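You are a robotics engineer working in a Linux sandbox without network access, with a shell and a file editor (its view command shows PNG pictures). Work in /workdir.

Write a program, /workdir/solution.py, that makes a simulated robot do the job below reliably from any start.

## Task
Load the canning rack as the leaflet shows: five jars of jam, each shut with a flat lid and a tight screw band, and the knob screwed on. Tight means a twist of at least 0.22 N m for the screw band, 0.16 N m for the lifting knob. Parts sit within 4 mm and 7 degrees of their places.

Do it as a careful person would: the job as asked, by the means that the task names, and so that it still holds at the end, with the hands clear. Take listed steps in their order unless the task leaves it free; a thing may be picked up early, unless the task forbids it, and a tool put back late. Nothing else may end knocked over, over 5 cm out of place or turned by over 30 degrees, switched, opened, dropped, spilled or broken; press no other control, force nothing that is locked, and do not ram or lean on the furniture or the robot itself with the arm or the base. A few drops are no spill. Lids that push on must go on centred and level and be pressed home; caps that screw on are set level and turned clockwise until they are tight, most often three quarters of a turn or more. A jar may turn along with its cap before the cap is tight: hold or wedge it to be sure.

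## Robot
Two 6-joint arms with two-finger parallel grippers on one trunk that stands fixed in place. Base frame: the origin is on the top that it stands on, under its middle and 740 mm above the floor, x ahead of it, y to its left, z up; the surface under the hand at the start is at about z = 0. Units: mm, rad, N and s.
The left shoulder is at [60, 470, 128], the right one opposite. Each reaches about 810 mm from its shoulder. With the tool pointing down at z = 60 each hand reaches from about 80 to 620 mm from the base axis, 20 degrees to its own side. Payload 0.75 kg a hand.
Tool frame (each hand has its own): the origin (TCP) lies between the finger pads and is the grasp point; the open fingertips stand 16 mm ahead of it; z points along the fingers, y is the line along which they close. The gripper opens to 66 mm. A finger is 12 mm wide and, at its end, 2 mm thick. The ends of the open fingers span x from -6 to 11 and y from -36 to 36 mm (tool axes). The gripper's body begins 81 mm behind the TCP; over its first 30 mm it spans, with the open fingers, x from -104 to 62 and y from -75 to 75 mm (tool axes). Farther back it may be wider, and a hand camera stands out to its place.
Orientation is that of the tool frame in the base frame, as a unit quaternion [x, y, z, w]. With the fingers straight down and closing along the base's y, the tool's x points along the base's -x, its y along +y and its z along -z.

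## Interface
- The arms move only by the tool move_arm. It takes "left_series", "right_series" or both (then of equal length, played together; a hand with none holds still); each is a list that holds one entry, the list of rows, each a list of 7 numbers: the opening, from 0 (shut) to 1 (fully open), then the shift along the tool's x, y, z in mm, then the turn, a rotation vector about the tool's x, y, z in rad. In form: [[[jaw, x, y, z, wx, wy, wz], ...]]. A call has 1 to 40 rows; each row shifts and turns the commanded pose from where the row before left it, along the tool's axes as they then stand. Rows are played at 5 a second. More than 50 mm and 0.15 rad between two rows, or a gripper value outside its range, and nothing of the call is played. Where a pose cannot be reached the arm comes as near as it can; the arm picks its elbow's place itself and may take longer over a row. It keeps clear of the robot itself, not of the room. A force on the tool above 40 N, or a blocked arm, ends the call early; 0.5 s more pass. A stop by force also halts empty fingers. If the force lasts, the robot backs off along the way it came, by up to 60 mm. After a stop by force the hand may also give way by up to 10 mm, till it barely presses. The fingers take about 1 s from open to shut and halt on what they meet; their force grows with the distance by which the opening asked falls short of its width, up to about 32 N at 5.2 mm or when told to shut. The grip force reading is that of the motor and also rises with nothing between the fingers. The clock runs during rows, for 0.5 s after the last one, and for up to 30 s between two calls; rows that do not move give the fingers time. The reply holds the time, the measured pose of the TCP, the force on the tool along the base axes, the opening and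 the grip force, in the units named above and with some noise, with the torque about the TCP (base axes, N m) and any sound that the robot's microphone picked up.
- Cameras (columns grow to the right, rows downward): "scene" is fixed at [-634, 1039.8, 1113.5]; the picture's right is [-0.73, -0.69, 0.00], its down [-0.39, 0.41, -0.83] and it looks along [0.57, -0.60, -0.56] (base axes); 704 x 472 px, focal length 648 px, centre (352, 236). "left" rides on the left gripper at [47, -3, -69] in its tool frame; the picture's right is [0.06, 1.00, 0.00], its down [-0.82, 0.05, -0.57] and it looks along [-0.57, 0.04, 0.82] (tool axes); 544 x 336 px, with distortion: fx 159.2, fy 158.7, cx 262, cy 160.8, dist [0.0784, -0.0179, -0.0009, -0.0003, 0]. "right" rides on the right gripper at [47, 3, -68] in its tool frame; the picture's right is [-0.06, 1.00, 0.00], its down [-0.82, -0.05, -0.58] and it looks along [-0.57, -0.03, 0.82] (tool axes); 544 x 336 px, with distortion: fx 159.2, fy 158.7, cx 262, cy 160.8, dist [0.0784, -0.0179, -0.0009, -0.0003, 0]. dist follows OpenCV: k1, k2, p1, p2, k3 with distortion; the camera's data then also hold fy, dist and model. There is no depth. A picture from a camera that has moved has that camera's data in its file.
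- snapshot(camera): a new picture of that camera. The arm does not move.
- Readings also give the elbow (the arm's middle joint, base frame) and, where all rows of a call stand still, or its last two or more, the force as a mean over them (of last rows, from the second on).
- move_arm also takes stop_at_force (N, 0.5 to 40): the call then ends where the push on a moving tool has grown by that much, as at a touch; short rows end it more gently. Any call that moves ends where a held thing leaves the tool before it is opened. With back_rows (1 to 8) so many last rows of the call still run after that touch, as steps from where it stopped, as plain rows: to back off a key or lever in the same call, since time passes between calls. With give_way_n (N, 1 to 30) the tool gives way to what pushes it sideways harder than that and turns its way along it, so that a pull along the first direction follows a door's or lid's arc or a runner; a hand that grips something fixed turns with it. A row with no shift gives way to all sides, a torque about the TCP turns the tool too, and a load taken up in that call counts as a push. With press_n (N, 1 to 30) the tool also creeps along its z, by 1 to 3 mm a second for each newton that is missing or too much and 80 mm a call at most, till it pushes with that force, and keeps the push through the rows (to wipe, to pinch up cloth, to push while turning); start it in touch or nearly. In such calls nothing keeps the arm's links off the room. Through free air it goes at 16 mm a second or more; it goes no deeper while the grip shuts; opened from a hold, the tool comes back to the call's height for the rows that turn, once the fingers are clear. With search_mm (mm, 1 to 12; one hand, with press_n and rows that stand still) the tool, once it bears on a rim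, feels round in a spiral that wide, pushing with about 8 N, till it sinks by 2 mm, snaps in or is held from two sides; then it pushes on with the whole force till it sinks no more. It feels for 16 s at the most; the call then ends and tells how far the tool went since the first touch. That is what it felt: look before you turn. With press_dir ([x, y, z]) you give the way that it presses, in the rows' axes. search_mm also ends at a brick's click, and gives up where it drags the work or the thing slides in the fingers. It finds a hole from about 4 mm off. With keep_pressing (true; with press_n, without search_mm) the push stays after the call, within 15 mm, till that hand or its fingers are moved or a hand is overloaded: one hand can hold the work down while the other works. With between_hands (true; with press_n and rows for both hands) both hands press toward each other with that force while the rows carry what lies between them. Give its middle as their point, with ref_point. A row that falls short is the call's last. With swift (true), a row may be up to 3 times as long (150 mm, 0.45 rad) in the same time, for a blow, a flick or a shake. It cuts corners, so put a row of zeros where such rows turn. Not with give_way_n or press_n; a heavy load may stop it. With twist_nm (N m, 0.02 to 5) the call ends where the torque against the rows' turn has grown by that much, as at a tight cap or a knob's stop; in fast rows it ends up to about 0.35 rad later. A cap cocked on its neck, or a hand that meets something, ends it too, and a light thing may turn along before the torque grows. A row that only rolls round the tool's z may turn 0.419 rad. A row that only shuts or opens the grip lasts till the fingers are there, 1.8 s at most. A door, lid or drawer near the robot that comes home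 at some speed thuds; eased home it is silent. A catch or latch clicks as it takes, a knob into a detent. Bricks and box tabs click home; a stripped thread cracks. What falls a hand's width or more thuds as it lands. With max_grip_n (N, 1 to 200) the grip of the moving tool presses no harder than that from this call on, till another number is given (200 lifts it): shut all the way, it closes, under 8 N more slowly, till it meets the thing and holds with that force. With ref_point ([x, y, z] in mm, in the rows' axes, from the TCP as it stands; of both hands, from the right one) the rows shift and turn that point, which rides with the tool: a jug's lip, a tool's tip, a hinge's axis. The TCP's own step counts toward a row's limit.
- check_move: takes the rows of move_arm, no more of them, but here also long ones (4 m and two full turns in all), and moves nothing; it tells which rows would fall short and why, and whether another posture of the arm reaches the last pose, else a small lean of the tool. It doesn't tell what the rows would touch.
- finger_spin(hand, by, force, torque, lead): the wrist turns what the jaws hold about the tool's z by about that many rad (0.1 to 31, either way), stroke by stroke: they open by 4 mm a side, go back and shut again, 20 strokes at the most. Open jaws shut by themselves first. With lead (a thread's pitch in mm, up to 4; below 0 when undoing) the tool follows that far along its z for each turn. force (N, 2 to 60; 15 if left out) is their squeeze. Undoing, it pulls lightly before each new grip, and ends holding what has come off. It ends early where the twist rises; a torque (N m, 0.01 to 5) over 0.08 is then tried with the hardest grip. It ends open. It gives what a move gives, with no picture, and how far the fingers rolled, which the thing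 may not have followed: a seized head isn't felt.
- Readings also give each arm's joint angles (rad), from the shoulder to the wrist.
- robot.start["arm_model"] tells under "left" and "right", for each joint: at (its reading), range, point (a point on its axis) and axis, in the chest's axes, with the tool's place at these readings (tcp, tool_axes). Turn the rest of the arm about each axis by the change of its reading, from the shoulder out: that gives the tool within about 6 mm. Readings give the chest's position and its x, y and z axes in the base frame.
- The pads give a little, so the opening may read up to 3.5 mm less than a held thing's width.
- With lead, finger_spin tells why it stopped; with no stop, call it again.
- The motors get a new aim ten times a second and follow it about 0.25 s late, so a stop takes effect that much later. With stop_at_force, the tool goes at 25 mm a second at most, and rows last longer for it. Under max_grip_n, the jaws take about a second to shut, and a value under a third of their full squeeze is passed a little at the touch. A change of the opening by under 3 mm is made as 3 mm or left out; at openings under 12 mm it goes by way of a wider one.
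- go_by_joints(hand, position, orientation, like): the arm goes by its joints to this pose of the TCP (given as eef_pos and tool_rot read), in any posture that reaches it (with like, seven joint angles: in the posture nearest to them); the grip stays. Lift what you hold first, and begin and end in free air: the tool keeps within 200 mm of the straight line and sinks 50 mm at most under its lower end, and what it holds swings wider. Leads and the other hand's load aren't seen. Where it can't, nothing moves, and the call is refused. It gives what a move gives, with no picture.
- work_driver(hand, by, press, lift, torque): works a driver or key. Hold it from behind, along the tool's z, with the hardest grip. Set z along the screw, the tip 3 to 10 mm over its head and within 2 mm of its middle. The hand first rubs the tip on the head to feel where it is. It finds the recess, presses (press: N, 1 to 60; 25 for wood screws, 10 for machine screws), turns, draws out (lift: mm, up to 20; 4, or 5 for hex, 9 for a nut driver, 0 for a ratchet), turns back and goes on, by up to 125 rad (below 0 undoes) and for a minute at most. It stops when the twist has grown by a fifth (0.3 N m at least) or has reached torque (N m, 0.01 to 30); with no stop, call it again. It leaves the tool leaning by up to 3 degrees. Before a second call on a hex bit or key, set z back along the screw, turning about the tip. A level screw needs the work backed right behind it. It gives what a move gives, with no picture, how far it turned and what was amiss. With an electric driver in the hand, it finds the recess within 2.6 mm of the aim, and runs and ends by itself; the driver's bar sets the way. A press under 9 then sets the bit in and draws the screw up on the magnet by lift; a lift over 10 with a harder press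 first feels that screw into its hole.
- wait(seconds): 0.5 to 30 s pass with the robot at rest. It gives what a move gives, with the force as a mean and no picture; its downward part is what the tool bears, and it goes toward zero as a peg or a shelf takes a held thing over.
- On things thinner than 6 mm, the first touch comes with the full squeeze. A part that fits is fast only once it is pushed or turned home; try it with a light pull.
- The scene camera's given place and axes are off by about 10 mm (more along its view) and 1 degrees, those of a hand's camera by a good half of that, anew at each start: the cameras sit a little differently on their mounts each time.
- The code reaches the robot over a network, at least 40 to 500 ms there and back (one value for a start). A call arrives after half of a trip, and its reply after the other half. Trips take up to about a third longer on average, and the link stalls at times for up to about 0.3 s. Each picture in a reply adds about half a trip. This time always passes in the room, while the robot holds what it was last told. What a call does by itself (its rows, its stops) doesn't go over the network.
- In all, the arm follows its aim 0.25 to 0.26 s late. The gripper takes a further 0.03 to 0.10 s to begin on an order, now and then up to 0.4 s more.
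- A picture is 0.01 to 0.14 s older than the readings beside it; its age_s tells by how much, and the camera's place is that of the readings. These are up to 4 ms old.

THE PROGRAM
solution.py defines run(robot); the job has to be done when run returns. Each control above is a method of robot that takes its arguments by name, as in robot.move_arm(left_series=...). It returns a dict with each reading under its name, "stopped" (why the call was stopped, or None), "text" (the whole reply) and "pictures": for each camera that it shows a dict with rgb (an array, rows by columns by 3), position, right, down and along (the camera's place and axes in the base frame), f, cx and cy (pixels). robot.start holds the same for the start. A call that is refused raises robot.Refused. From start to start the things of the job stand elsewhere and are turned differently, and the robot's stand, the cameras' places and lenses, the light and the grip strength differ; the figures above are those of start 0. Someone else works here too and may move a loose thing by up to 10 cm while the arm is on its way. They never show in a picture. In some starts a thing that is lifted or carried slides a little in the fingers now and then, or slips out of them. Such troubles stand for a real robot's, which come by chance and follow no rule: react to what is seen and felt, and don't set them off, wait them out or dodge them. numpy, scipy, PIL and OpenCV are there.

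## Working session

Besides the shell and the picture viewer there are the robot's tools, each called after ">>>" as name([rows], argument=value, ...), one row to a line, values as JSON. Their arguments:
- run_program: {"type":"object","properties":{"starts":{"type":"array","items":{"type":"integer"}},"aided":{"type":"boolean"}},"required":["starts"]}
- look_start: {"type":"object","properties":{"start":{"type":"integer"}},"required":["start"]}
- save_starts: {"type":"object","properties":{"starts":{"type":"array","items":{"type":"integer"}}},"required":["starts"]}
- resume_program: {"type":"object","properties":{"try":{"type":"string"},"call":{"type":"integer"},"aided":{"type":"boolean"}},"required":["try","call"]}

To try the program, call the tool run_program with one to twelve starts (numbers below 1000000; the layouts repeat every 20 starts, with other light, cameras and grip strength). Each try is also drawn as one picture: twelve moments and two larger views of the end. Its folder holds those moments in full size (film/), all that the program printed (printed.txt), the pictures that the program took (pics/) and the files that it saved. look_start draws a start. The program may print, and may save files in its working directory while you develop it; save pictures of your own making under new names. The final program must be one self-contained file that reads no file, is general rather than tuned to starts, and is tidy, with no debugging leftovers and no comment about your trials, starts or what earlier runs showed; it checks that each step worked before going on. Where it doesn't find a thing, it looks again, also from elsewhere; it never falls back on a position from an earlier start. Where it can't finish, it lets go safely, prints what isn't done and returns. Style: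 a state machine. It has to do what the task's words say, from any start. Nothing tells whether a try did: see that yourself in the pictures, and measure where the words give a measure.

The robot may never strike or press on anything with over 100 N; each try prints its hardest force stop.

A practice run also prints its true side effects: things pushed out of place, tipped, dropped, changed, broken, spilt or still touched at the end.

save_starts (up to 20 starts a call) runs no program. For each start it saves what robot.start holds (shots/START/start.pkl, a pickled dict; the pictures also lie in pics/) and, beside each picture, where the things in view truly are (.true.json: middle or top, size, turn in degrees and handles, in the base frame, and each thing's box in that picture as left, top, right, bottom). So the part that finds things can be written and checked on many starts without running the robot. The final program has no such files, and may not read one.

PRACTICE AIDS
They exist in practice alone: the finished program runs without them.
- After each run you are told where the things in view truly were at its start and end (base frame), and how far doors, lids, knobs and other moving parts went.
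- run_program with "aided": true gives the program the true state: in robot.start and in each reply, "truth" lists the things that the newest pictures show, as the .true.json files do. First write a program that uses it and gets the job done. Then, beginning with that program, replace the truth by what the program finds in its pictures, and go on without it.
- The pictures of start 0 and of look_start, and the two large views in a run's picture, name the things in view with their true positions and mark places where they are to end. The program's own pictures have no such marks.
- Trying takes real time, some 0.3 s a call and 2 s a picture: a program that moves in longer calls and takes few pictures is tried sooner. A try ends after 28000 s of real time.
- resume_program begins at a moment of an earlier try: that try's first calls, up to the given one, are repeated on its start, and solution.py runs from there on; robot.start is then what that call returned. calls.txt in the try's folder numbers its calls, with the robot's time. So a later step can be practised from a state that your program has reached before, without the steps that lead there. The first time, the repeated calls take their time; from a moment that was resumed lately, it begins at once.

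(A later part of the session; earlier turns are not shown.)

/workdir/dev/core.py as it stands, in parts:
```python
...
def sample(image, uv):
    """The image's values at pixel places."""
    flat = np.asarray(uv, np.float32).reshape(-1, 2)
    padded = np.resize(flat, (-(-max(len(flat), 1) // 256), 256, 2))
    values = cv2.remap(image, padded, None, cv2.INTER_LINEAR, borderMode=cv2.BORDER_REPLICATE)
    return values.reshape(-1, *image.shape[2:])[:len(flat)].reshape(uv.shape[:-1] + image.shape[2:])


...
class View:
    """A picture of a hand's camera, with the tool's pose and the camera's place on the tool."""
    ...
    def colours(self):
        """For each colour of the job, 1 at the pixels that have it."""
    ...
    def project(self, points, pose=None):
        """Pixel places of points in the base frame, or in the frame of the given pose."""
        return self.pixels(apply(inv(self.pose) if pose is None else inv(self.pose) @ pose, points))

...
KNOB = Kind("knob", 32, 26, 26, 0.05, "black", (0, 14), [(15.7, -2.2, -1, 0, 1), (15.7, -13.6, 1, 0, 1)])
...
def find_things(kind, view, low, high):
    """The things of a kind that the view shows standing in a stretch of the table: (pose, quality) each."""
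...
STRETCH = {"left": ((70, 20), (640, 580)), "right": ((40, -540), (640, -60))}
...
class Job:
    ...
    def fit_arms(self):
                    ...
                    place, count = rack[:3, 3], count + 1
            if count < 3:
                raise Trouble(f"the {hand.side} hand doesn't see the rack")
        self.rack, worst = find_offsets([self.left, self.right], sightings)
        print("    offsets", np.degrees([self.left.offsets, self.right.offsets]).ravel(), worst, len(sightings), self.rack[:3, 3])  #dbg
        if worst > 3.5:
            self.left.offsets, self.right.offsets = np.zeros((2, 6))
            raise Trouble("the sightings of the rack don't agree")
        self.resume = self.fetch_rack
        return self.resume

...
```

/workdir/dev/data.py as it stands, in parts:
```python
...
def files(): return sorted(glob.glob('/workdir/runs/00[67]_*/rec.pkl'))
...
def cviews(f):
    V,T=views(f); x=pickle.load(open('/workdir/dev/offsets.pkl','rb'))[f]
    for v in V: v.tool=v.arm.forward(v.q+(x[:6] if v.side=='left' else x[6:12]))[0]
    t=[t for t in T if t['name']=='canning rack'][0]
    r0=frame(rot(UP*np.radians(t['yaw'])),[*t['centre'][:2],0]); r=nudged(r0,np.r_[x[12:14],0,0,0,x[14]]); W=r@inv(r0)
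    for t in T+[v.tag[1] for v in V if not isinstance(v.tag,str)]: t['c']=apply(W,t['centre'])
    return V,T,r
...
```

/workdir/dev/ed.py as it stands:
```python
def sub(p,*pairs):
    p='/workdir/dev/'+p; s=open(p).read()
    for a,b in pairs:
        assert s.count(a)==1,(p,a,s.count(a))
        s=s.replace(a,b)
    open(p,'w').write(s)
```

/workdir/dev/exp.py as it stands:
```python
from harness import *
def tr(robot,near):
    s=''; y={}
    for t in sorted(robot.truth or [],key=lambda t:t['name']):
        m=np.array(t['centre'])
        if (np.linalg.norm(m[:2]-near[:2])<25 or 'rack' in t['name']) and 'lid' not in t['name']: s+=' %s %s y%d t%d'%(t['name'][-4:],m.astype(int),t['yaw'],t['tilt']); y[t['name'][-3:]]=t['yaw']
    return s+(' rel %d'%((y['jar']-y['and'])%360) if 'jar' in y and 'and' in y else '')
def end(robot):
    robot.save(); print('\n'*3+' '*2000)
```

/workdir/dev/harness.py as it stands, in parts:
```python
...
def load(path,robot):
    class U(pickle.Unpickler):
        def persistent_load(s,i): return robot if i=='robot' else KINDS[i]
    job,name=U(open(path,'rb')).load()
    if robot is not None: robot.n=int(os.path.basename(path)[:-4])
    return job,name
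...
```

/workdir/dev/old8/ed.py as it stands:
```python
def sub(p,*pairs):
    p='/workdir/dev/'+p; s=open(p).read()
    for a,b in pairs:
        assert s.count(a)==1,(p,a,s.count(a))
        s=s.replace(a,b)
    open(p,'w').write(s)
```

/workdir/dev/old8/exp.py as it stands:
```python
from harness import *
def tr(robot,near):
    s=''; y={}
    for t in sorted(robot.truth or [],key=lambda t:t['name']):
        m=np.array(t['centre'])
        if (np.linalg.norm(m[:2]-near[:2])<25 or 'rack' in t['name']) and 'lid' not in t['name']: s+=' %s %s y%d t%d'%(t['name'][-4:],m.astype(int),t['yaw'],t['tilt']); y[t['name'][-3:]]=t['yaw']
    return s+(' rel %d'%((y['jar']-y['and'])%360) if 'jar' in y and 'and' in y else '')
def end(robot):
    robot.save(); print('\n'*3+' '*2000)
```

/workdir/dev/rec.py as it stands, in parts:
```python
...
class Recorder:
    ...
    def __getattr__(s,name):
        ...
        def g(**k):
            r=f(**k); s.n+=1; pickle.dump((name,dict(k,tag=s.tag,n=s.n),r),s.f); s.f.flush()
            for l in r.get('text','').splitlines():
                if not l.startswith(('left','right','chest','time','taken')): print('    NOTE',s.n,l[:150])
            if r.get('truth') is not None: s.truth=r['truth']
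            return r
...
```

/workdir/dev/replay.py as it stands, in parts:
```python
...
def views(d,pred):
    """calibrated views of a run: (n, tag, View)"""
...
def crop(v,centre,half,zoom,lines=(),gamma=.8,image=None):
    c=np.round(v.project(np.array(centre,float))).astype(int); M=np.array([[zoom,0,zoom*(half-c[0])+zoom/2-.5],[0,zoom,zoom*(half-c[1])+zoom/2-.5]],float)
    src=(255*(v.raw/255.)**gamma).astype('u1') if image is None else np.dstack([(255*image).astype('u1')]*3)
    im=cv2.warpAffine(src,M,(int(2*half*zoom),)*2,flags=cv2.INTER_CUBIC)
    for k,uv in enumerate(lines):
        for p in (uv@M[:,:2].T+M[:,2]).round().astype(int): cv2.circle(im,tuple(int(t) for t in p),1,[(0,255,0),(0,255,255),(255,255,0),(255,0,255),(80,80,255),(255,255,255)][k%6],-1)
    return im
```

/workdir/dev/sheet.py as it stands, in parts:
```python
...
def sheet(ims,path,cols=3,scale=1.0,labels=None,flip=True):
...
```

```bash
cd /workdir; ls -l --time-style=full-iso runs/022_start*/printed.txt | cut -c30-; python3 - <<'E'
import sys; sys.path.insert(0,'dev')
from ed import sub
sub('rec.py',("'time','taken'))","'time','taken','stops so far','hardest press'))"))
E
cat > dev/sm.sh <<'E'
#!/bin/bash
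# summary of runs: dev/sm.sh 022
for d in /workdir/runs/$1_*; do echo "== $(basename $d)"; grep -vE "stops so far|hardest press|torque grew" $d/printed.txt | grep -nE "^[a-z_]+: |NOTE|^Done|^Not done|Traceback|RACK MOVED|\] end" | cut -c1-130 | head -${2:-14}; done
E
chmod +x dev/sm.sh
cat > dev/pr.sh <<'E'
#!/bin/bash
# dev/pr.sh RUNDIR from to  (line numbers as in sm.sh)
grep -vE "stops so far|hardest press|torque grew" /workdir/runs/$1/printed.txt | sed -n "$2,$3p" | cut -c1-170
E
chmod +x dev/pr.sh
dev/pr.sh 022_start112 440 476; dev/pr.sh 022_start112 545 585; cat dev/pics.py; python3 - <<'E'
import pickle
L=pickle.load(open('/workdir/dev/layouts.pkl','rb'))
for k in (7,12):
    t=L[k] if not isinstance(L,dict) else L.get(k)
    print(k,[x for x in (t if isinstance(t,list) else t.get('things',t)) if 'knob' in str(x)][:2] if t else None)
E
```

```text
4 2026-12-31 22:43:14.579868109 +0000 runs/022_start100/printed.txt
9 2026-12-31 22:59:58.237512946 +0000 runs/022_start107/printed.txt
0 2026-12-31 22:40:28.656094919 +0000 runs/022_start111/printed.txt
1 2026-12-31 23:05:57.431259416 +0000 runs/022_start112/printed.txt
5 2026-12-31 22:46:38.835757694 +0000 runs/022_start114/printed.txt
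9 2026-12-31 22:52:38.643299538 +0000 runs/022_start119/printed.txt
[692] tighten band 2 t=1274
    hands (np.float64(8.120456713471158), 'left', np.float64(1.4999999999999996))
    holder [ 1.81 -0.77  1.87 -0.   -0.    0.  ]
    holder 54.1 [ 1.18 -1.59  1.94 -0.   -0.   -0.  ]
    band [ 1.21 -0.64  0.5  -0.01 -0.  ] 0.86
      twist 0.29 0.26
      twist 0.25 0.33
      twist 0.60 0.44
[713] plan band 2 t=1313
[714] find knob  t=1317
    guess [ 404. -384.   26.] [0. 0. 1.] 0.0 2.2449102823829925
    guess [ 510. -338.   26.] [0. 0. 1.] 0.0 2.2852694117264747
    guess [ 410. -382.   26.] [0. 0. 1.] 0.0 2.2462552009983763
    guess [ 512. -338.   26.] [0. 0. 1.] 0.0 2.2840743782592896
    guess [ 410. -382.   26.] [0. 0. 1.] 0.0 2.2462552009983763
    guess [ 520. -336.   26.] [0. 0. 1.] 0.0 2.2834018017929805
    guess [ 412. -382.   26.] [0. 0. 1.] 0.0 2.2449118360753775
    guess [ 516. -336.   26.] [0. 0. 1.] 0.0 2.285754660026783
    guess [ 412. -382.   26.] [0. 0. 1.] 0.0 2.2449118360753775
    guess [ 518. -336.   26.] [0. 0. 1.] 0.0 2.284573499617379
    guess [ 412. -382.   26.] [0. 0. 1.] 0.0 2.2449118360753775
    guess [ 514. -338.   26.] [0. 0. 1.] 0.0 2.2828890478774335
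    guess [ 412. -380.   26.] [0. 0. 1.] 0.0 2.250250904719455
    guess [ 516. -336.   26.] [0. 0. 1.] 0.0 2.285754660026783
    guess [ 412. -382.   26.] [0. 0. 1.] 0.0 2.2449118360753775
    guess [ 512. -338.   26.] [0. 0. 1.] 0.0 2.2840743782592896
    guess [ 412. -382.   26.] [0. 0. 1.] 0.0 2.2449118360753775
    guess [ 524. -336.   26.] [0. 0. 1.] 0.0 2.281086355235136
    guess [ 412. -380.   26.] [0. 0. 1.] 0.0 2.250250904719455
    guess [ 514. -336.   26.] [0. 0. 1.] 0.0 2.2869453947790674
    guess [ 410. -382.   26.] [0. 0. 1.] 0.0 2.2462552009983763
    guess [ 514. -336.   26.] [0. 0. 1.] 0.0 2.2869453947790674
    guess [ 412. -382.   26.] [0. 0. 1.] 0.0 2.2449118360753775
    guess [ 514. -336.   26.] [0. 0. 1.] 0.0 2.2869453947790674
find: no loose knob is to be seen within reach
    TROUBLE
[812] recover knob  t=1520
    guess [ 410. -382.   26.] [0. 0. 1.] 0.0 2.2462552009983763
    guess [ 518. -336.   26.] [0. 0. 1.] 0.0 2.284573499617379
    guess [ 412. -382.   26.] [0. 0. 1.] 0.0 2.2449118360753775
    guess [ 520. -336.   26.] [0. 0. 1.] 0.0 2.2834018017929805
    guess [ 412. -382.   26.] [0. 0. 1.] 0.0 2.2449118360753775
    guess [ 520. -336.   26.] [0. 0. 1.] 0.0 2.2834018017929805
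    guess [ 412. -380.   26.] [0. 0. 1.] 0.0 2.250250904719455
    guess [ 512. -336.   26.] [0. 0. 1.] 0.0 2.2881458173426568
    guess [ 414. -386.   26.] [0. 0. 1.] 0.0 2.2329157985142025
    guess [ 516. -336.   26.] [0. 0. 1.] 0.0 2.285754660026783
    guess [ 412. -382.   26.] [0. 0. 1.] 0.0 2.2449118360753775
    guess [ 512. -336.   26.] [0. 0. 1.] 0.0 2.2881458173426568
    guess [ 412. -382.   26.] [0. 0. 1.] 0.0 2.2449118360753775
    guess [ 514. -336.   26.] [0. 0. 1.] 0.0 2.2869453947790674
    guess [ 610. -294.   26.] [0. 0. 1.] 0.0 3.1096501758343544
    NOTE 1099 stopped in row 5 (right hand): the force on the tool passed its limit at 146 N (the readings are from after the stop); the commanded pose is now the m
find: the right arm stopped on its way: stopped in row 5 (right hand): the force on the tool passed its limit at 146 N (the readings are from after the stop); the command
    TROUBLE
[1099] recover knob  t=2102
[1101] plan knob  t=2104
[1101] find knob  t=2104
    guess [ 406. -384.   26.] [0. 0. 1.] 0.0 2.2435504812904923
    guess [ 532. -298.   26.] [0. 0. 1.] 0.0 1.5493831338912267
    guess [ 412. -382.   26.] [0. 0. 1.] 0.0 2.2449118360753775
    guess [ 532. -298.   26.] [0. 0. 1.] 0.0 1.5493831338912267
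    guess [ 412. -382.   26.] [0. 0. 1.] 0.0 2.2449118360753775
    guess [ 532. -298.   26.] [0. 0. 1.] 0.0 1.5493831338912267
    guess [ 412. -382.   26.] [0. 0. 1.] 0.0 2.2449118360753775
    guess [ 528. -300.   26.] [0. 0. 1.] 0.0 1.5483592762393146
[1133] examine_knob knob  t=2182
    NOTE 1136 stopped in row 13 (right hand): the force on the tool passed its limit at 67 N (the readings are from after the stop); the commanded pose is now the m
examine_knob: the right arm stopped on its way: stopped in row 13 (right hand): the force on the tool passed its limit at 67 N (the readings are from after the stop); the
    TROUBLE
[1136] recover knob  t=2193
[1140] plan knob  t=2200
[1140] find knob  t=2200
    guess [ 406. -384.   26.] [0. 0. 1.] 0.0 2.2435504812904923
    guess [ 526. -276.   26.] [0. 0. 1.] 0.0 2.194410207967823
    guess [ 412. -380.   26.] [0. 0. 1.] 0.0 2.250250904719455
    guess [ 526. -276.   26.] [0. 0. 1.] 0.0 2.194410207967823
    guess [ 412. -380.   26.] [0. 0. 1.] 0.0 2.250250904719455
"""pics.py dir from to [cols] [scale]: sheet of the snapshots"""
import sys; sys.path.insert(0,'/workdir/dev')
from rec import *; from sheet import sheet
d=sys.argv[1]; R=[tuple(map(int,r.split('-'))) for r in sys.argv[2].split(',')]; ims=[];lab=[]
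for n,k,r in read_log('/workdir/runs/'+d)[1:]:
    if n=='snapshot' and any(a<=k['n']<=b for a,b in R): ims.append(r['pictures'][k['camera']]['rgb']); lab.append('%d %s'%(k['n'],k['tag']))
sheet(ims,'/workdir/v/a.png',int(sys.argv[3]) if len(sys.argv)>3 else 3,float(sys.argv[4]) if len(sys.argv)>4 else 1.0,labels=lab)
7 []
12 []
```

```bash
cd /workdir; python3 dev/pics.py 022_start112 714-727 3 0.9
```

```text
(no output)
```

View /workdir/v/a.png

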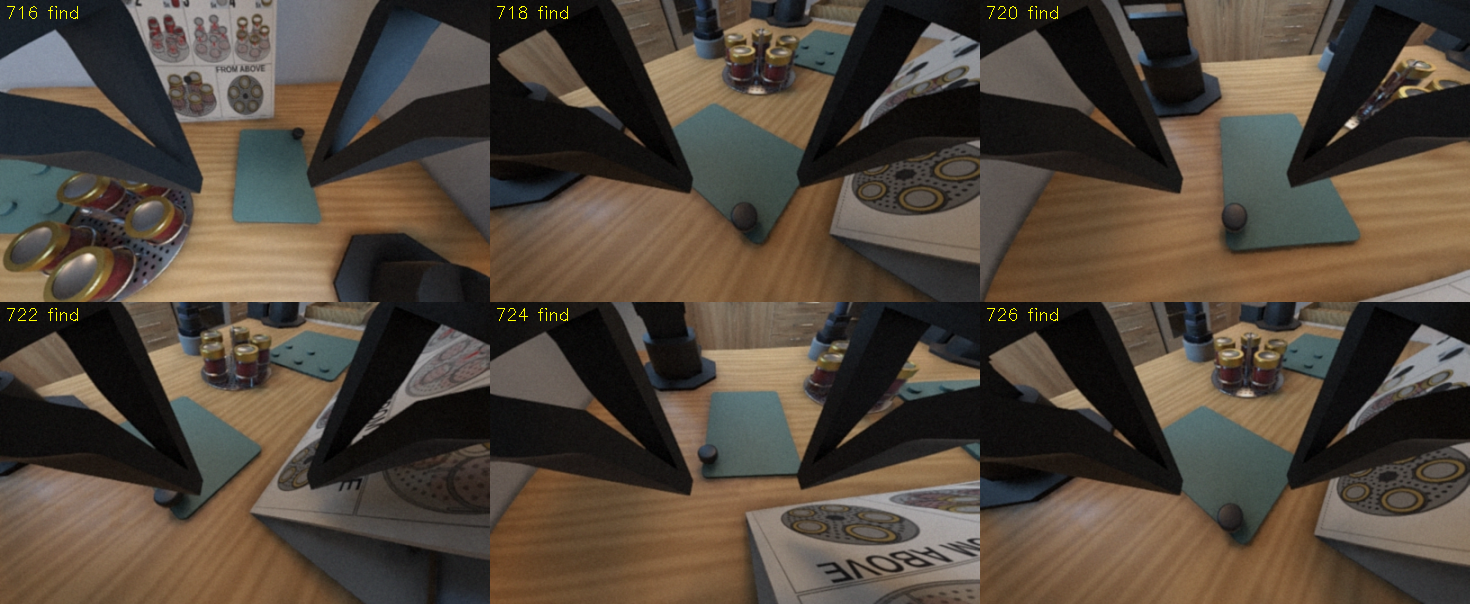

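```bash
cd /workdir; cat dev/dettest.py | head -50; cat dev/data.py | head -60; cat dev/replay.py; ls dev/*.py dev/*.pkl | tr '\n' ' '; ls runs | tr '\n' ' '
```

```text
import sys,time; sys.path.insert(0,'/workdir/dev')
from data import *
K={'canning jar':(JAR,33,73,'right'),'flat lid':(LID,2,21,'left'),'screw band':(BAND,7,22,'left'),'lifting knob':(KNOB,13,30,'right')}
ST={n:dict(miss=[],fp=[],n=[],near=[],both=[]) for n in K}; tt=time.process_time(); cnt=0
for f in files():
    V,T,rack=cviews(f)
    for name,(kind,up,top,side) in K.items():
        ts=[t for t in T if t['name']==name]; hits=np.zeros(len(ts),int); S=ST[name]
        for i,v in enumerate(V):
            if v.side!=side or v.tag not in('survey','start'): continue
            cnt+=1
            for P,q in find_things(kind,v,(60,-480) if side=='right' else (120,30),(600,-100) if side=='right' else (600,540)):
                c=P[:3,3]-up*P[:3,2]; d=[np.linalg.norm(c-t['c']) for t in ts]
                if d and min(d)<20: hits[np.argmin(d)]+=1
                elif ts: S['fp'].append((f[-10:-8],i,P[:3,3].round().tolist(),round(q,2)))
        S['n']+=list(hits); S['miss']+=[(f[-10:-8],t['centre'],t['tilt']) for t,h in zip(ts,hits) if h==0]
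        for i,v in enumerate(V):
            if v.tag[0]=='near' and v.tag[1]['name']==name:
                t=v.tag[1]; F=find_things(kind,V[i-1],t['c'][:2]-30,t['c'][:2]+30)
                if not F: S['miss'].append((f[-10:-8],'look',i-1,t['tilt'])); continue
                for key,vs in(('near',[v]),('both',[V[i-1],v])):
                    P,q=fit_thing(kind,vs,F[0][0],[3,3,3,.1,.1]); S[key].append([*(P[:3,3]-up*P[:3,2]-t['c']),np.degrees(angle(P[:3,2],UP)),t['tilt'],q])
print((time.process_time()-tt)/cnt)
for n,S in ST.items():
    print(n,'hits',np.bincount(S['n']),'miss',S['miss'],'\n fp',len(S['fp']),S['fp'][:22])
    for k in('near','both'):
        A=np.array(S[k]); u=A[:,4]==0
        print('  ',k,'z mean %.2f sd %.2f'%(A[u,2].mean(),A[u,2].std()),'tilt err up',np.percentile(A[u,3],[50,90,100]),'tilted',(A[~u,3]-A[~u,4]).round(1),'q',np.percentile(A[:,5],[0,10,50]))
import sys,glob,pickle,os,types; sys.path.insert(0,'/workdir/dev')
from core import *
from rec import shots
from sheet import sheet
np.set_printoptions(precision=2,suppress=True,linewidth=200)
def files(): return sorted(glob.glob('/workdir/runs/00[67]_*/rec.pkl'))
class Fake:
    def __init__(s,start): s.start=start
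def nominal(st,h):
    a=Arm(Fake(st),h); return inv(a.tool)@camera_pose(st['pictures'][h])
def truth_all(st,S):
    known=[]
    for T in [st['truth']]+[s[4] for s in S]:
        for t in T or []:
            if not any(k['name']==t['name'] and np.linalg.norm(np.array(k['centre'])-t['centre'])<20 for k in known): known.append(t)
    return known
def views(f):
    M=pickle.load(open('/workdir/dev/mounts.pkl','rb')); st,S=shots(f); out=[]
    arms={h:Arm(Fake(st),h) for h in('left','right')}; nom={h:nominal(st,h) for h in arms}
    for tag,h,pic,r,T in [('start',h,st['pictures'][h],st,None) for h in arms]+S:
        a=arms[h]; a.read(r); tool=camera_pose(pic)@inv(nom[h]); v=View(pic,tool,M[f,h],r[h+'_width'])
        v.q=a.solve(tool,a.q); v.tag=tag; v.side=h; v.arm=a; v.read=tool; v.raw=pic['rgb']; out.append(v)
    return out,truth_all(st,S)
def cviews(f):
    V,T=views(f); x=pickle.load(open('/workdir/dev/offsets.pkl','rb'))[f]
    for v in V: v.tool=v.arm.forward(v.q+(x[:6] if v.side=='left' else x[6:12]))[0]
    t=[t for t in T if t['name']=='canning rack'][0]
    r0=frame(rot(UP*np.radians(t['yaw'])),[*t['centre'][:2],0]); r=nudged(r0,np.r_[x[12:14],0,0,0,x[14]]); W=r@inv(r0)
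    for t in T+[v.tag[1] for v in V if not isinstance(v.tag,str)]: t['c']=apply(W,t['centre'])
    return V,T,r
def circle(r,z,n=90,c=(0,0)): a=np.linspace(0,2*np.pi,n); return np.stack([c[0]+r*np.cos(a),c[1]+r*np.sin(a),0*a+z],1)
def crop(v,centre,half,zoom,lines=(),gamma=.8,dots=()):
    c=np.round(v.project(np.array(centre,float))).astype(int); M=np.array([[zoom,0,zoom*(half-c[0])+zoom/2-.5],[0,zoom,zoom*(half-c[1])+zoom/2-.5]],float)
    im=cv2.warpAffine((255*(v.raw/255.)**gamma).astype('u1'),M,(int(2*half*zoom),)*2,flags=cv2.INTER_CUBIC)
    for k,uv in enumerate(lines):
        for p in (uv@M[:,:2].T+M[:,2]).round().astype(int): cv2.circle(im,tuple(int(t) for t in p),1 if zoom>5 else 0,[(0,255,0),(0,255,255),(255,255,0),(255,0,255),(80,80,255),(255,255,255)][k%6],-1)
    return im
from exp import *
from rec import read_log
from sheet import sheet
import glob
def views(d,pred):
    """calibrated views of a run: (n, tag, View)"""
    d='/workdir/runs/'+d; job,_=load(sorted(glob.glob(d+'/ck/*.pkl'),key=lambda f:int(f.split('/')[-1][:-4]))[-1],None); out=[]
    for name,k,r in read_log(d)[1:]:
        if name=='snapshot':
            if pred(k):
                h=job.hands[k['camera']]; v=View(r['pictures'][h.side],h.pose,h.mount,h.width); v.raw=r['pictures'][h.side]['rgb']; v.n=k['n']; v.tag=k['tag']; v.truth=r.get('truth'); v.side=h.side; out.append(v)
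        elif 'time' in r:
            for h in job.hands.values(): h.read(r)
    return job,out
def crop(v,centre,half,zoom,lines=(),gamma=.8,image=None):
    c=np.round(v.project(np.array(centre,float))).astype(int); M=np.array([[zoom,0,zoom*(half-c[0])+zoom/2-.5],[0,zoom,zoom*(half-c[1])+zoom/2-.5]],float)
    src=(255*(v.raw/255.)**gamma).astype('u1') if image is None else np.dstack([(255*image).astype('u1')]*3)
    im=cv2.warpAffine(src,M,(int(2*half*zoom),)*2,flags=cv2.INTER_CUBIC)
    for k,uv in enumerate(lines):
        for p in (uv@M[:,:2].T+M[:,2]).round().astype(int): cv2.circle(im,tuple(int(t) for t in p),1,[(0,255,0),(0,255,255),(255,255,0),(255,0,255),(80,80,255),(255,255,255)][k%6],-1)
    return im
dev/bias.py dev/build.py dev/core.py dev/data.py dev/dettest.py dev/dims.py dev/ed.py dev/exp.py dev/final_candidate.py dev/finger.pkl dev/fingerba.py dev/fric.py dev/full.py dev/geo.py dev/harness.py dev/kin.py dev/kinfit.pkl dev/kinfit.py dev/kinobs.pkl dev/lagdata.py dev/lagfit.py dev/layouts.pkl dev/lib0.py dev/lidview.py dev/mounts.pkl dev/nomtest.py dev/nomtest2.py dev/offsets.pkl dev/p1_base.py dev/p2_arm.py dev/p3_view.py dev/p4_things.py dev/p5_hand.py dev/p6_job.py dev/pics.py dev/rack0.py dev/rack1.py dev/rack2.py dev/rackposes.pkl dev/racks.pkl dev/rec.py dev/release.py dev/replay.py dev/sheet.py dev/t1.py dev/t2.py dev/t3.py dev/t4.py dev/t5.py dev/t6.py dev/vis0.py 002_start0 003_start0 003_start3 004_start0 004_start3 005_start0 006_start20 006_start21 006_start22 006_start23 006_start24 006_start25 006_start26 006_start27 006_start28 006_start29 007_start30 007_start31 007_start32 007_start33 007_start34 007_start35 007_start36 007_start37 007_start38 007_start39 008_start3 009_start3 010_start3 011_start3 012_start3 013_start3 014_start3 015_start3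 016_start42 016_start43 016_start47 016_start51 016_start54 017_start1001 017_start1005 017_start62 017_start63 017_start67 017_start71 017_start74 018_start1001 019_start67 020_start40 020_start67 021_start40 022_start100 022_start107 022_start111 022_start112 022_start114 022_start119 
```

```bash
cd /workdir; cat > dev/knobset.py <<'E'
# collects right-hand views with the knob's place -> dev/knobviews.pkl
import sys; sys.path.insert(0,'/workdir/dev')
from data import *
import replay
out={}
for f in files():
    V,T,rack=cviews(f); s=int(f.split('start')[1].split('/')[0])
    k=[t for t in T if t['name']=='lifting knob']
    print(s%20,[ (t['c'].round(),t['tilt']) for t in k], sorted({t['name'] for t in T}-{'lifting knob','canning jar','flat lid','screw band','canning rack'}), 'jars x',[int(t['c'][0]) for t in T if t['name']=='canning jar'])
E
python3 dev/knobset.py
```

```text
0 [] [] jars x [283, 378, 487, 297, 383]
1 [(array([ 430., -323.,   21.]), 0)] [] jars x [223, 326, 444, 238, 327]
2 [] [] jars x [261, 374, 490, 295, 405]
3 [] [] jars x [282, 368, 454, 257, 378]
4 [] [] jars x [197, 334, 420, 271, 368]
5 [(array([ 480., -349.,   21.]), 0)] [] jars x [252, 362, 474, 224, 353]
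6 [(array([ 501., -378.,   13.]), 0)] [] jars x [292, 376, 461, 276, 360]
7 [] [] jars x [230, 333, 443, 196, 380]
8 [] [] jars x [269, 391, 481, 255, 383]
9 [(array([ 503., -359.,   21.]), 0)] [] jars x [299, 385, 475, 300, 383]
10 [(array([ 509., -335.,   13.]), 0)] [] jars x [268, 354, 440, 236, 391]
11 [(array([ 329., -274.,   21.]), 0)] ['lid board'] jars x [219, 304, 410, 199, 329]
12 [] [] jars x [235, 321, 407, 193, 306]
13 [(array([ 449., -386.,   21.]), 0)] [] jars x [292, 393, 478, 242, 379]
14 [] [] jars x [121, 267, 353, 181, 267]
15 [] [] jars x [254, 369, 351, 242, 453]
16 [(array([ 433., -272.,   21.]), 0)] [] jars x [442, 314, 399, 236, 351]
17 [(array([ 416., -339.,   21.]), 0)] [] jars x [241, 358, 458, 241, 351]
18 [(array([ 463., -387.,   13.]), 0)] [] jars x [212, 300, 440, 230, 335]
19 [] [] jars x [236, 313, 398, 196, 345]
```

```bash
cd /workdir; python3 - <<'E'
import sys; sys.path.insert(0,'dev')
from replay import *
job,V=views('022_start112',lambda k:714<k['n']<730)
ims=[]
for v in V[:6]:
    c=(412,-381,20)
    ims+= [crop(v,c,40,3)]+[crop(v,c,40,3,image=v.colours[n]) for n in ('black','glossy black','wood','teal')]
    uv=v.project(np.array([412,-381,26.])); p=sample(v.rgb,uv[None])[0]; r,g,b=np.log(p+3)
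    print(v.n,p,'%.2f %.2f'%(r-g,b-g),'light %.2f'%(p.mean()/np.percentile(v.grey[v.free>0],40)))
sheet(ims,'/workdir/v/a.png',10,0.6)
E
```

```text
716 [26.95 28.44 28.45] -0.05 0.00 light 0.33
718 [30.91 28.36 29.06] 0.08 0.02 light 0.38
720 [42.08 38.42 40.1 ] 0.08 0.04 light 0.45
722 [31.48 28.42 27.46] 0.09 -0.03 light 0.35
724 [26.52 24.15 23.86] 0.08 -0.01 light 0.29
726 [34.96 31.25 31.1 ] 0.10 -0.00 light 0.39
```

View /workdir/v/a.png

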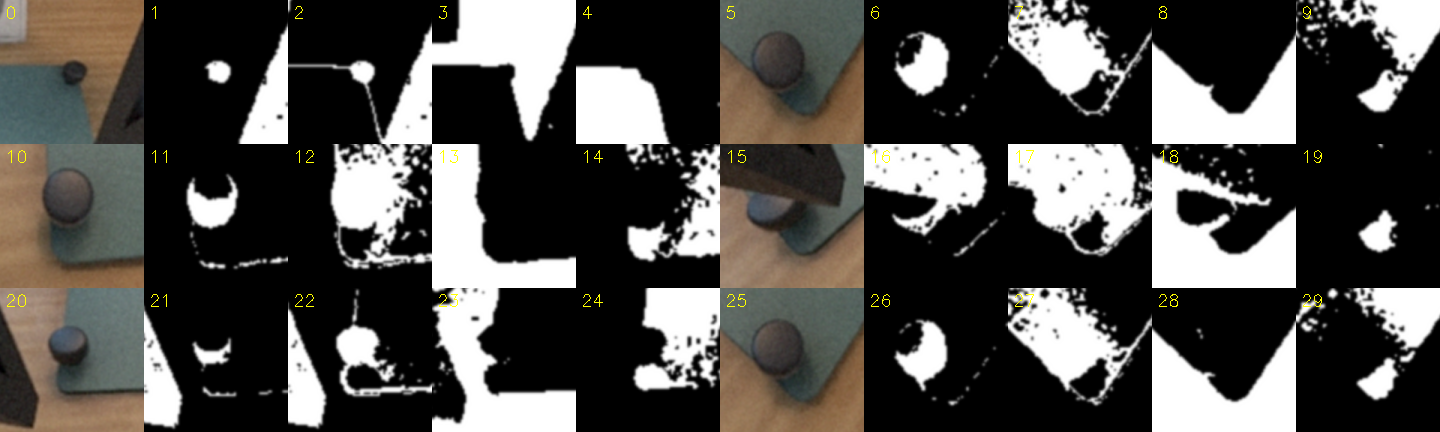

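```bash
cd /workdir; cat > dev/knobset.py <<'E'
# collects right-hand views (light records) -> dev/knobviews.pkl : {key: (knob xy or None, [(tag, picture, tool, mount, width)])}
import sys; sys.path.insert(0,'/workdir/dev')
from data import *
import replay
def lite(v): return (v.tag if isinstance(v.tag,str) else v.tag[0], dict(rgb=v.raw,f=v.focal[0],fy=v.focal[1],cx=v.centre[0]+.5,cy=v.centre[1]+.5,dist=v.dist), v.tool, v.mount, v.width)
out={}
for f in files():
    V,T,rack=cviews(f); s=int(f.split('start')[1].split('/')[0])
    k=[t['c'][:2] for t in T if t['name']=='lifting knob']
    out['s%d'%s]=(k[0] if k else None,[lite(v) for v in V if v.side=='right'])
for d in sorted(glob.glob('/workdir/runs/02[02]_*')+glob.glob('/workdir/runs/017_*')):
    d=os.path.basename(d)
    try:
        cks=sorted(glob.glob('/workdir/runs/'+d+'/ck/*.pkl'),key=lambda f:int(f.split('/')[-1][:-4])); first=None
        for c in cks:
            job,name=replay.load(c,None)
            if job.kind is not None and job.kind.name=='knob': first=int(c.split('/')[-1][:-4]); break
        if first is None: continue
        job,V=replay.views(d,lambda k:k['camera']=='right' and ((first<=k['n']<first+40 and k['tag'] in('find','examine_knob','pick')) or k['tag']=='fetch_rack'))
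    except Exception as e: print(d,'skip',repr(e)[:60]); continue
    t=getattr(job,'taken',{}); t=[p for kind,ps in t.items() if kind.name=='knob' for p in ps]
    out[d]=(t[0][:2,3] if t else None,[lite(v) for v in V])
    print(d,out[d][0],len(V))
pickle.dump(out,open('/workdir/dev/knobviews.pkl','wb'))
E
python3 dev/knobset.py; ls -la dev/knobviews.pkl
cat > dev/knobtest.py <<'E'
import sys,time; sys.path.insert(0,'/workdir/dev')
from data import *
D=pickle.load(open('/workdir/dev/knobviews.pkl','rb'))
def mk(r): v=View(r[1],r[2],r[3],r[4]); v.raw=r[1]['rgb']; v.tag=r[0]; return v
E
python3 - <<'E'
import sys; sys.path.insert(0,'dev')
from knobtest import *
for key,(k,R) in D.items():
    if k is not None: continue
    P=[]
    for r in R:
        v=mk(r); P+=[(*p[:2,3],q) for p,q in find_things(KNOB,v,*STRETCH['right'])]
    P=np.array(P).reshape(-1,3); c=[]
    for p in P:
        if not any(np.linalg.norm(p[:2]-x[:2])<15 for x in c): m=np.linalg.norm(P[:,:2]-p[:2],axis=1)<15; c.append(np.r_[np.median(P[m,:2],0),m.sum(),P[m,2].max()])
    print(key,len(R),[x.round(1).tolist() for x in c])
E
```

```text
017_start1001 None 11
017_start1005 None 13
017_start62 None 11
017_start63 None 11
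017_start71 None 11
017_start74 None 11
020_start40 None 16
020_start67 [ 454.61 -290.  ] 11
022_start100 [ 369.25 -293.13] 14
022_start107 [ 454.34 -289.68] 24
022_start111 [ 327.41 -273.19] 11
022_start112 None 24
022_start114 [ 334.21 -366.37] 12
022_start119 [ 462.48 -387.86] 17
-rw-r--r-- 1 agent agent 254093635 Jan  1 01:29 dev/knobviews.pkl
s20 13 [[510.0, -248.0, 1.0, 0.6], [500.0, -399.0, 6.0, 0.9], [496.0, -398.0, 3.0, 0.9]]
s22 13 [[154.0, -442.0, 2.0, 0.6], [78.0, -358.0, 1.0, 0.6], [508.0, -384.0, 5.0, 0.9]]
s23 13 [[482.0, -306.0, 6.0, 0.9]]
s24 13 [[454.0, -325.0, 8.0, 0.9], [79.0, -356.0, 2.0, 0.6], [162.0, -428.0, 1.0, 0.6], [304.0, -342.0, 1.0, 0.7]]
s27 13 [[458.0, -290.0, 7.0, 0.9], [146.0, -430.0, 1.0, 0.6], [450.0, -274.0, 1.0, 0.6]]
s28 13 [[448.0, -226.0, 1.0, 0.7], [176.0, -460.0, 1.0, 0.9], [152.0, -482.0, 1.0, 0.6], [458.0, -380.0, 6.0, 0.9]]
s32 13 [[406.0, -384.0, 9.0, 0.9], [330.0, -536.0, 1.0, 0.8], [154.0, -476.0, 1.0, 0.6], [488.0, -504.0, 1.0, 0.8]]
s34 13 [[336.0, -369.0, 8.0, 0.9], [202.0, -320.0, 1.0, 0.7], [148.0, -402.0, 1.0, 0.8]]
s35 13 [[156.0, -456.0, 2.0, 0.6], [76.0, -360.0, 1.0, 0.6], [454.0, -262.0, 9.0, 0.9]]
s39 13 [[458.0, -383.0, 10.0, 0.9], [111.0, -376.0, 2.0, 0.7], [148.0, -430.0, 2.0, 0.7], [146.0, -504.0, 1.0, 0.6], [434.0, -370.0, 1.0, 0.9]]
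017_start1001 11 [[432.0, -322.0, 5.0, 0.9], [158.0, -452.0, 1.0, 0.6], [114.0, -364.0, 1.0, 0.7], [242.0, -256.0, 1.0, 0.8]]
017_start1005 13 [[482.0, -348.0, 3.0, 0.9], [100.0, -362.0, 1.0, 0.7], [446.0, -302.0, 5.0, 0.9], [376.0, -348.0, 1.0, 0.6], [332.0, -142.0, 1.0, 0.8]]
017_start62 11 [[512.0, -382.0, 5.0, 0.9], [110.0, -366.0, 1.0, 0.7], [554.0, -252.0, 1.0, 0.9]]
017_start63 11 [[482.0, -306.0, 5.0, 0.9], [106.0, -370.0, 1.0, 0.7], [152.0, -460.0, 1.0, 0.6], [556.0, -242.0, 1.0, 0.8], [480.0, -302.0, 3.0, 0.9]]
017_start71 11 [[330.0, -273.0, 4.0, 0.9], [100.0, -368.0, 1.0, 0.7], [348.0, -272.0, 1.0, 0.6]]
017_start74 11 [[336.0, -368.0, 4.0, 0.9], [106.0, -366.0, 1.0, 0.7], [154.0, -474.0, 1.0, 0.6]]
020_start40 16 [[500.0, -399.0, 6.0, 0.9], [100.0, -366.0, 1.0, 0.7], [544.0, -290.0, 1.0, 0.8], [292.0, -236.0, 4.0, 0.9]]
022_start112 24 [[410.0, -382.0, 6.0, 0.9], [158.0, -470.0, 1.0, 0.6], [110.0, -368.0, 1.0, 0.7], [600.0, -300.0, 2.0, 0.6], [516.0, -336.0, 5.0, 0.7]]
```

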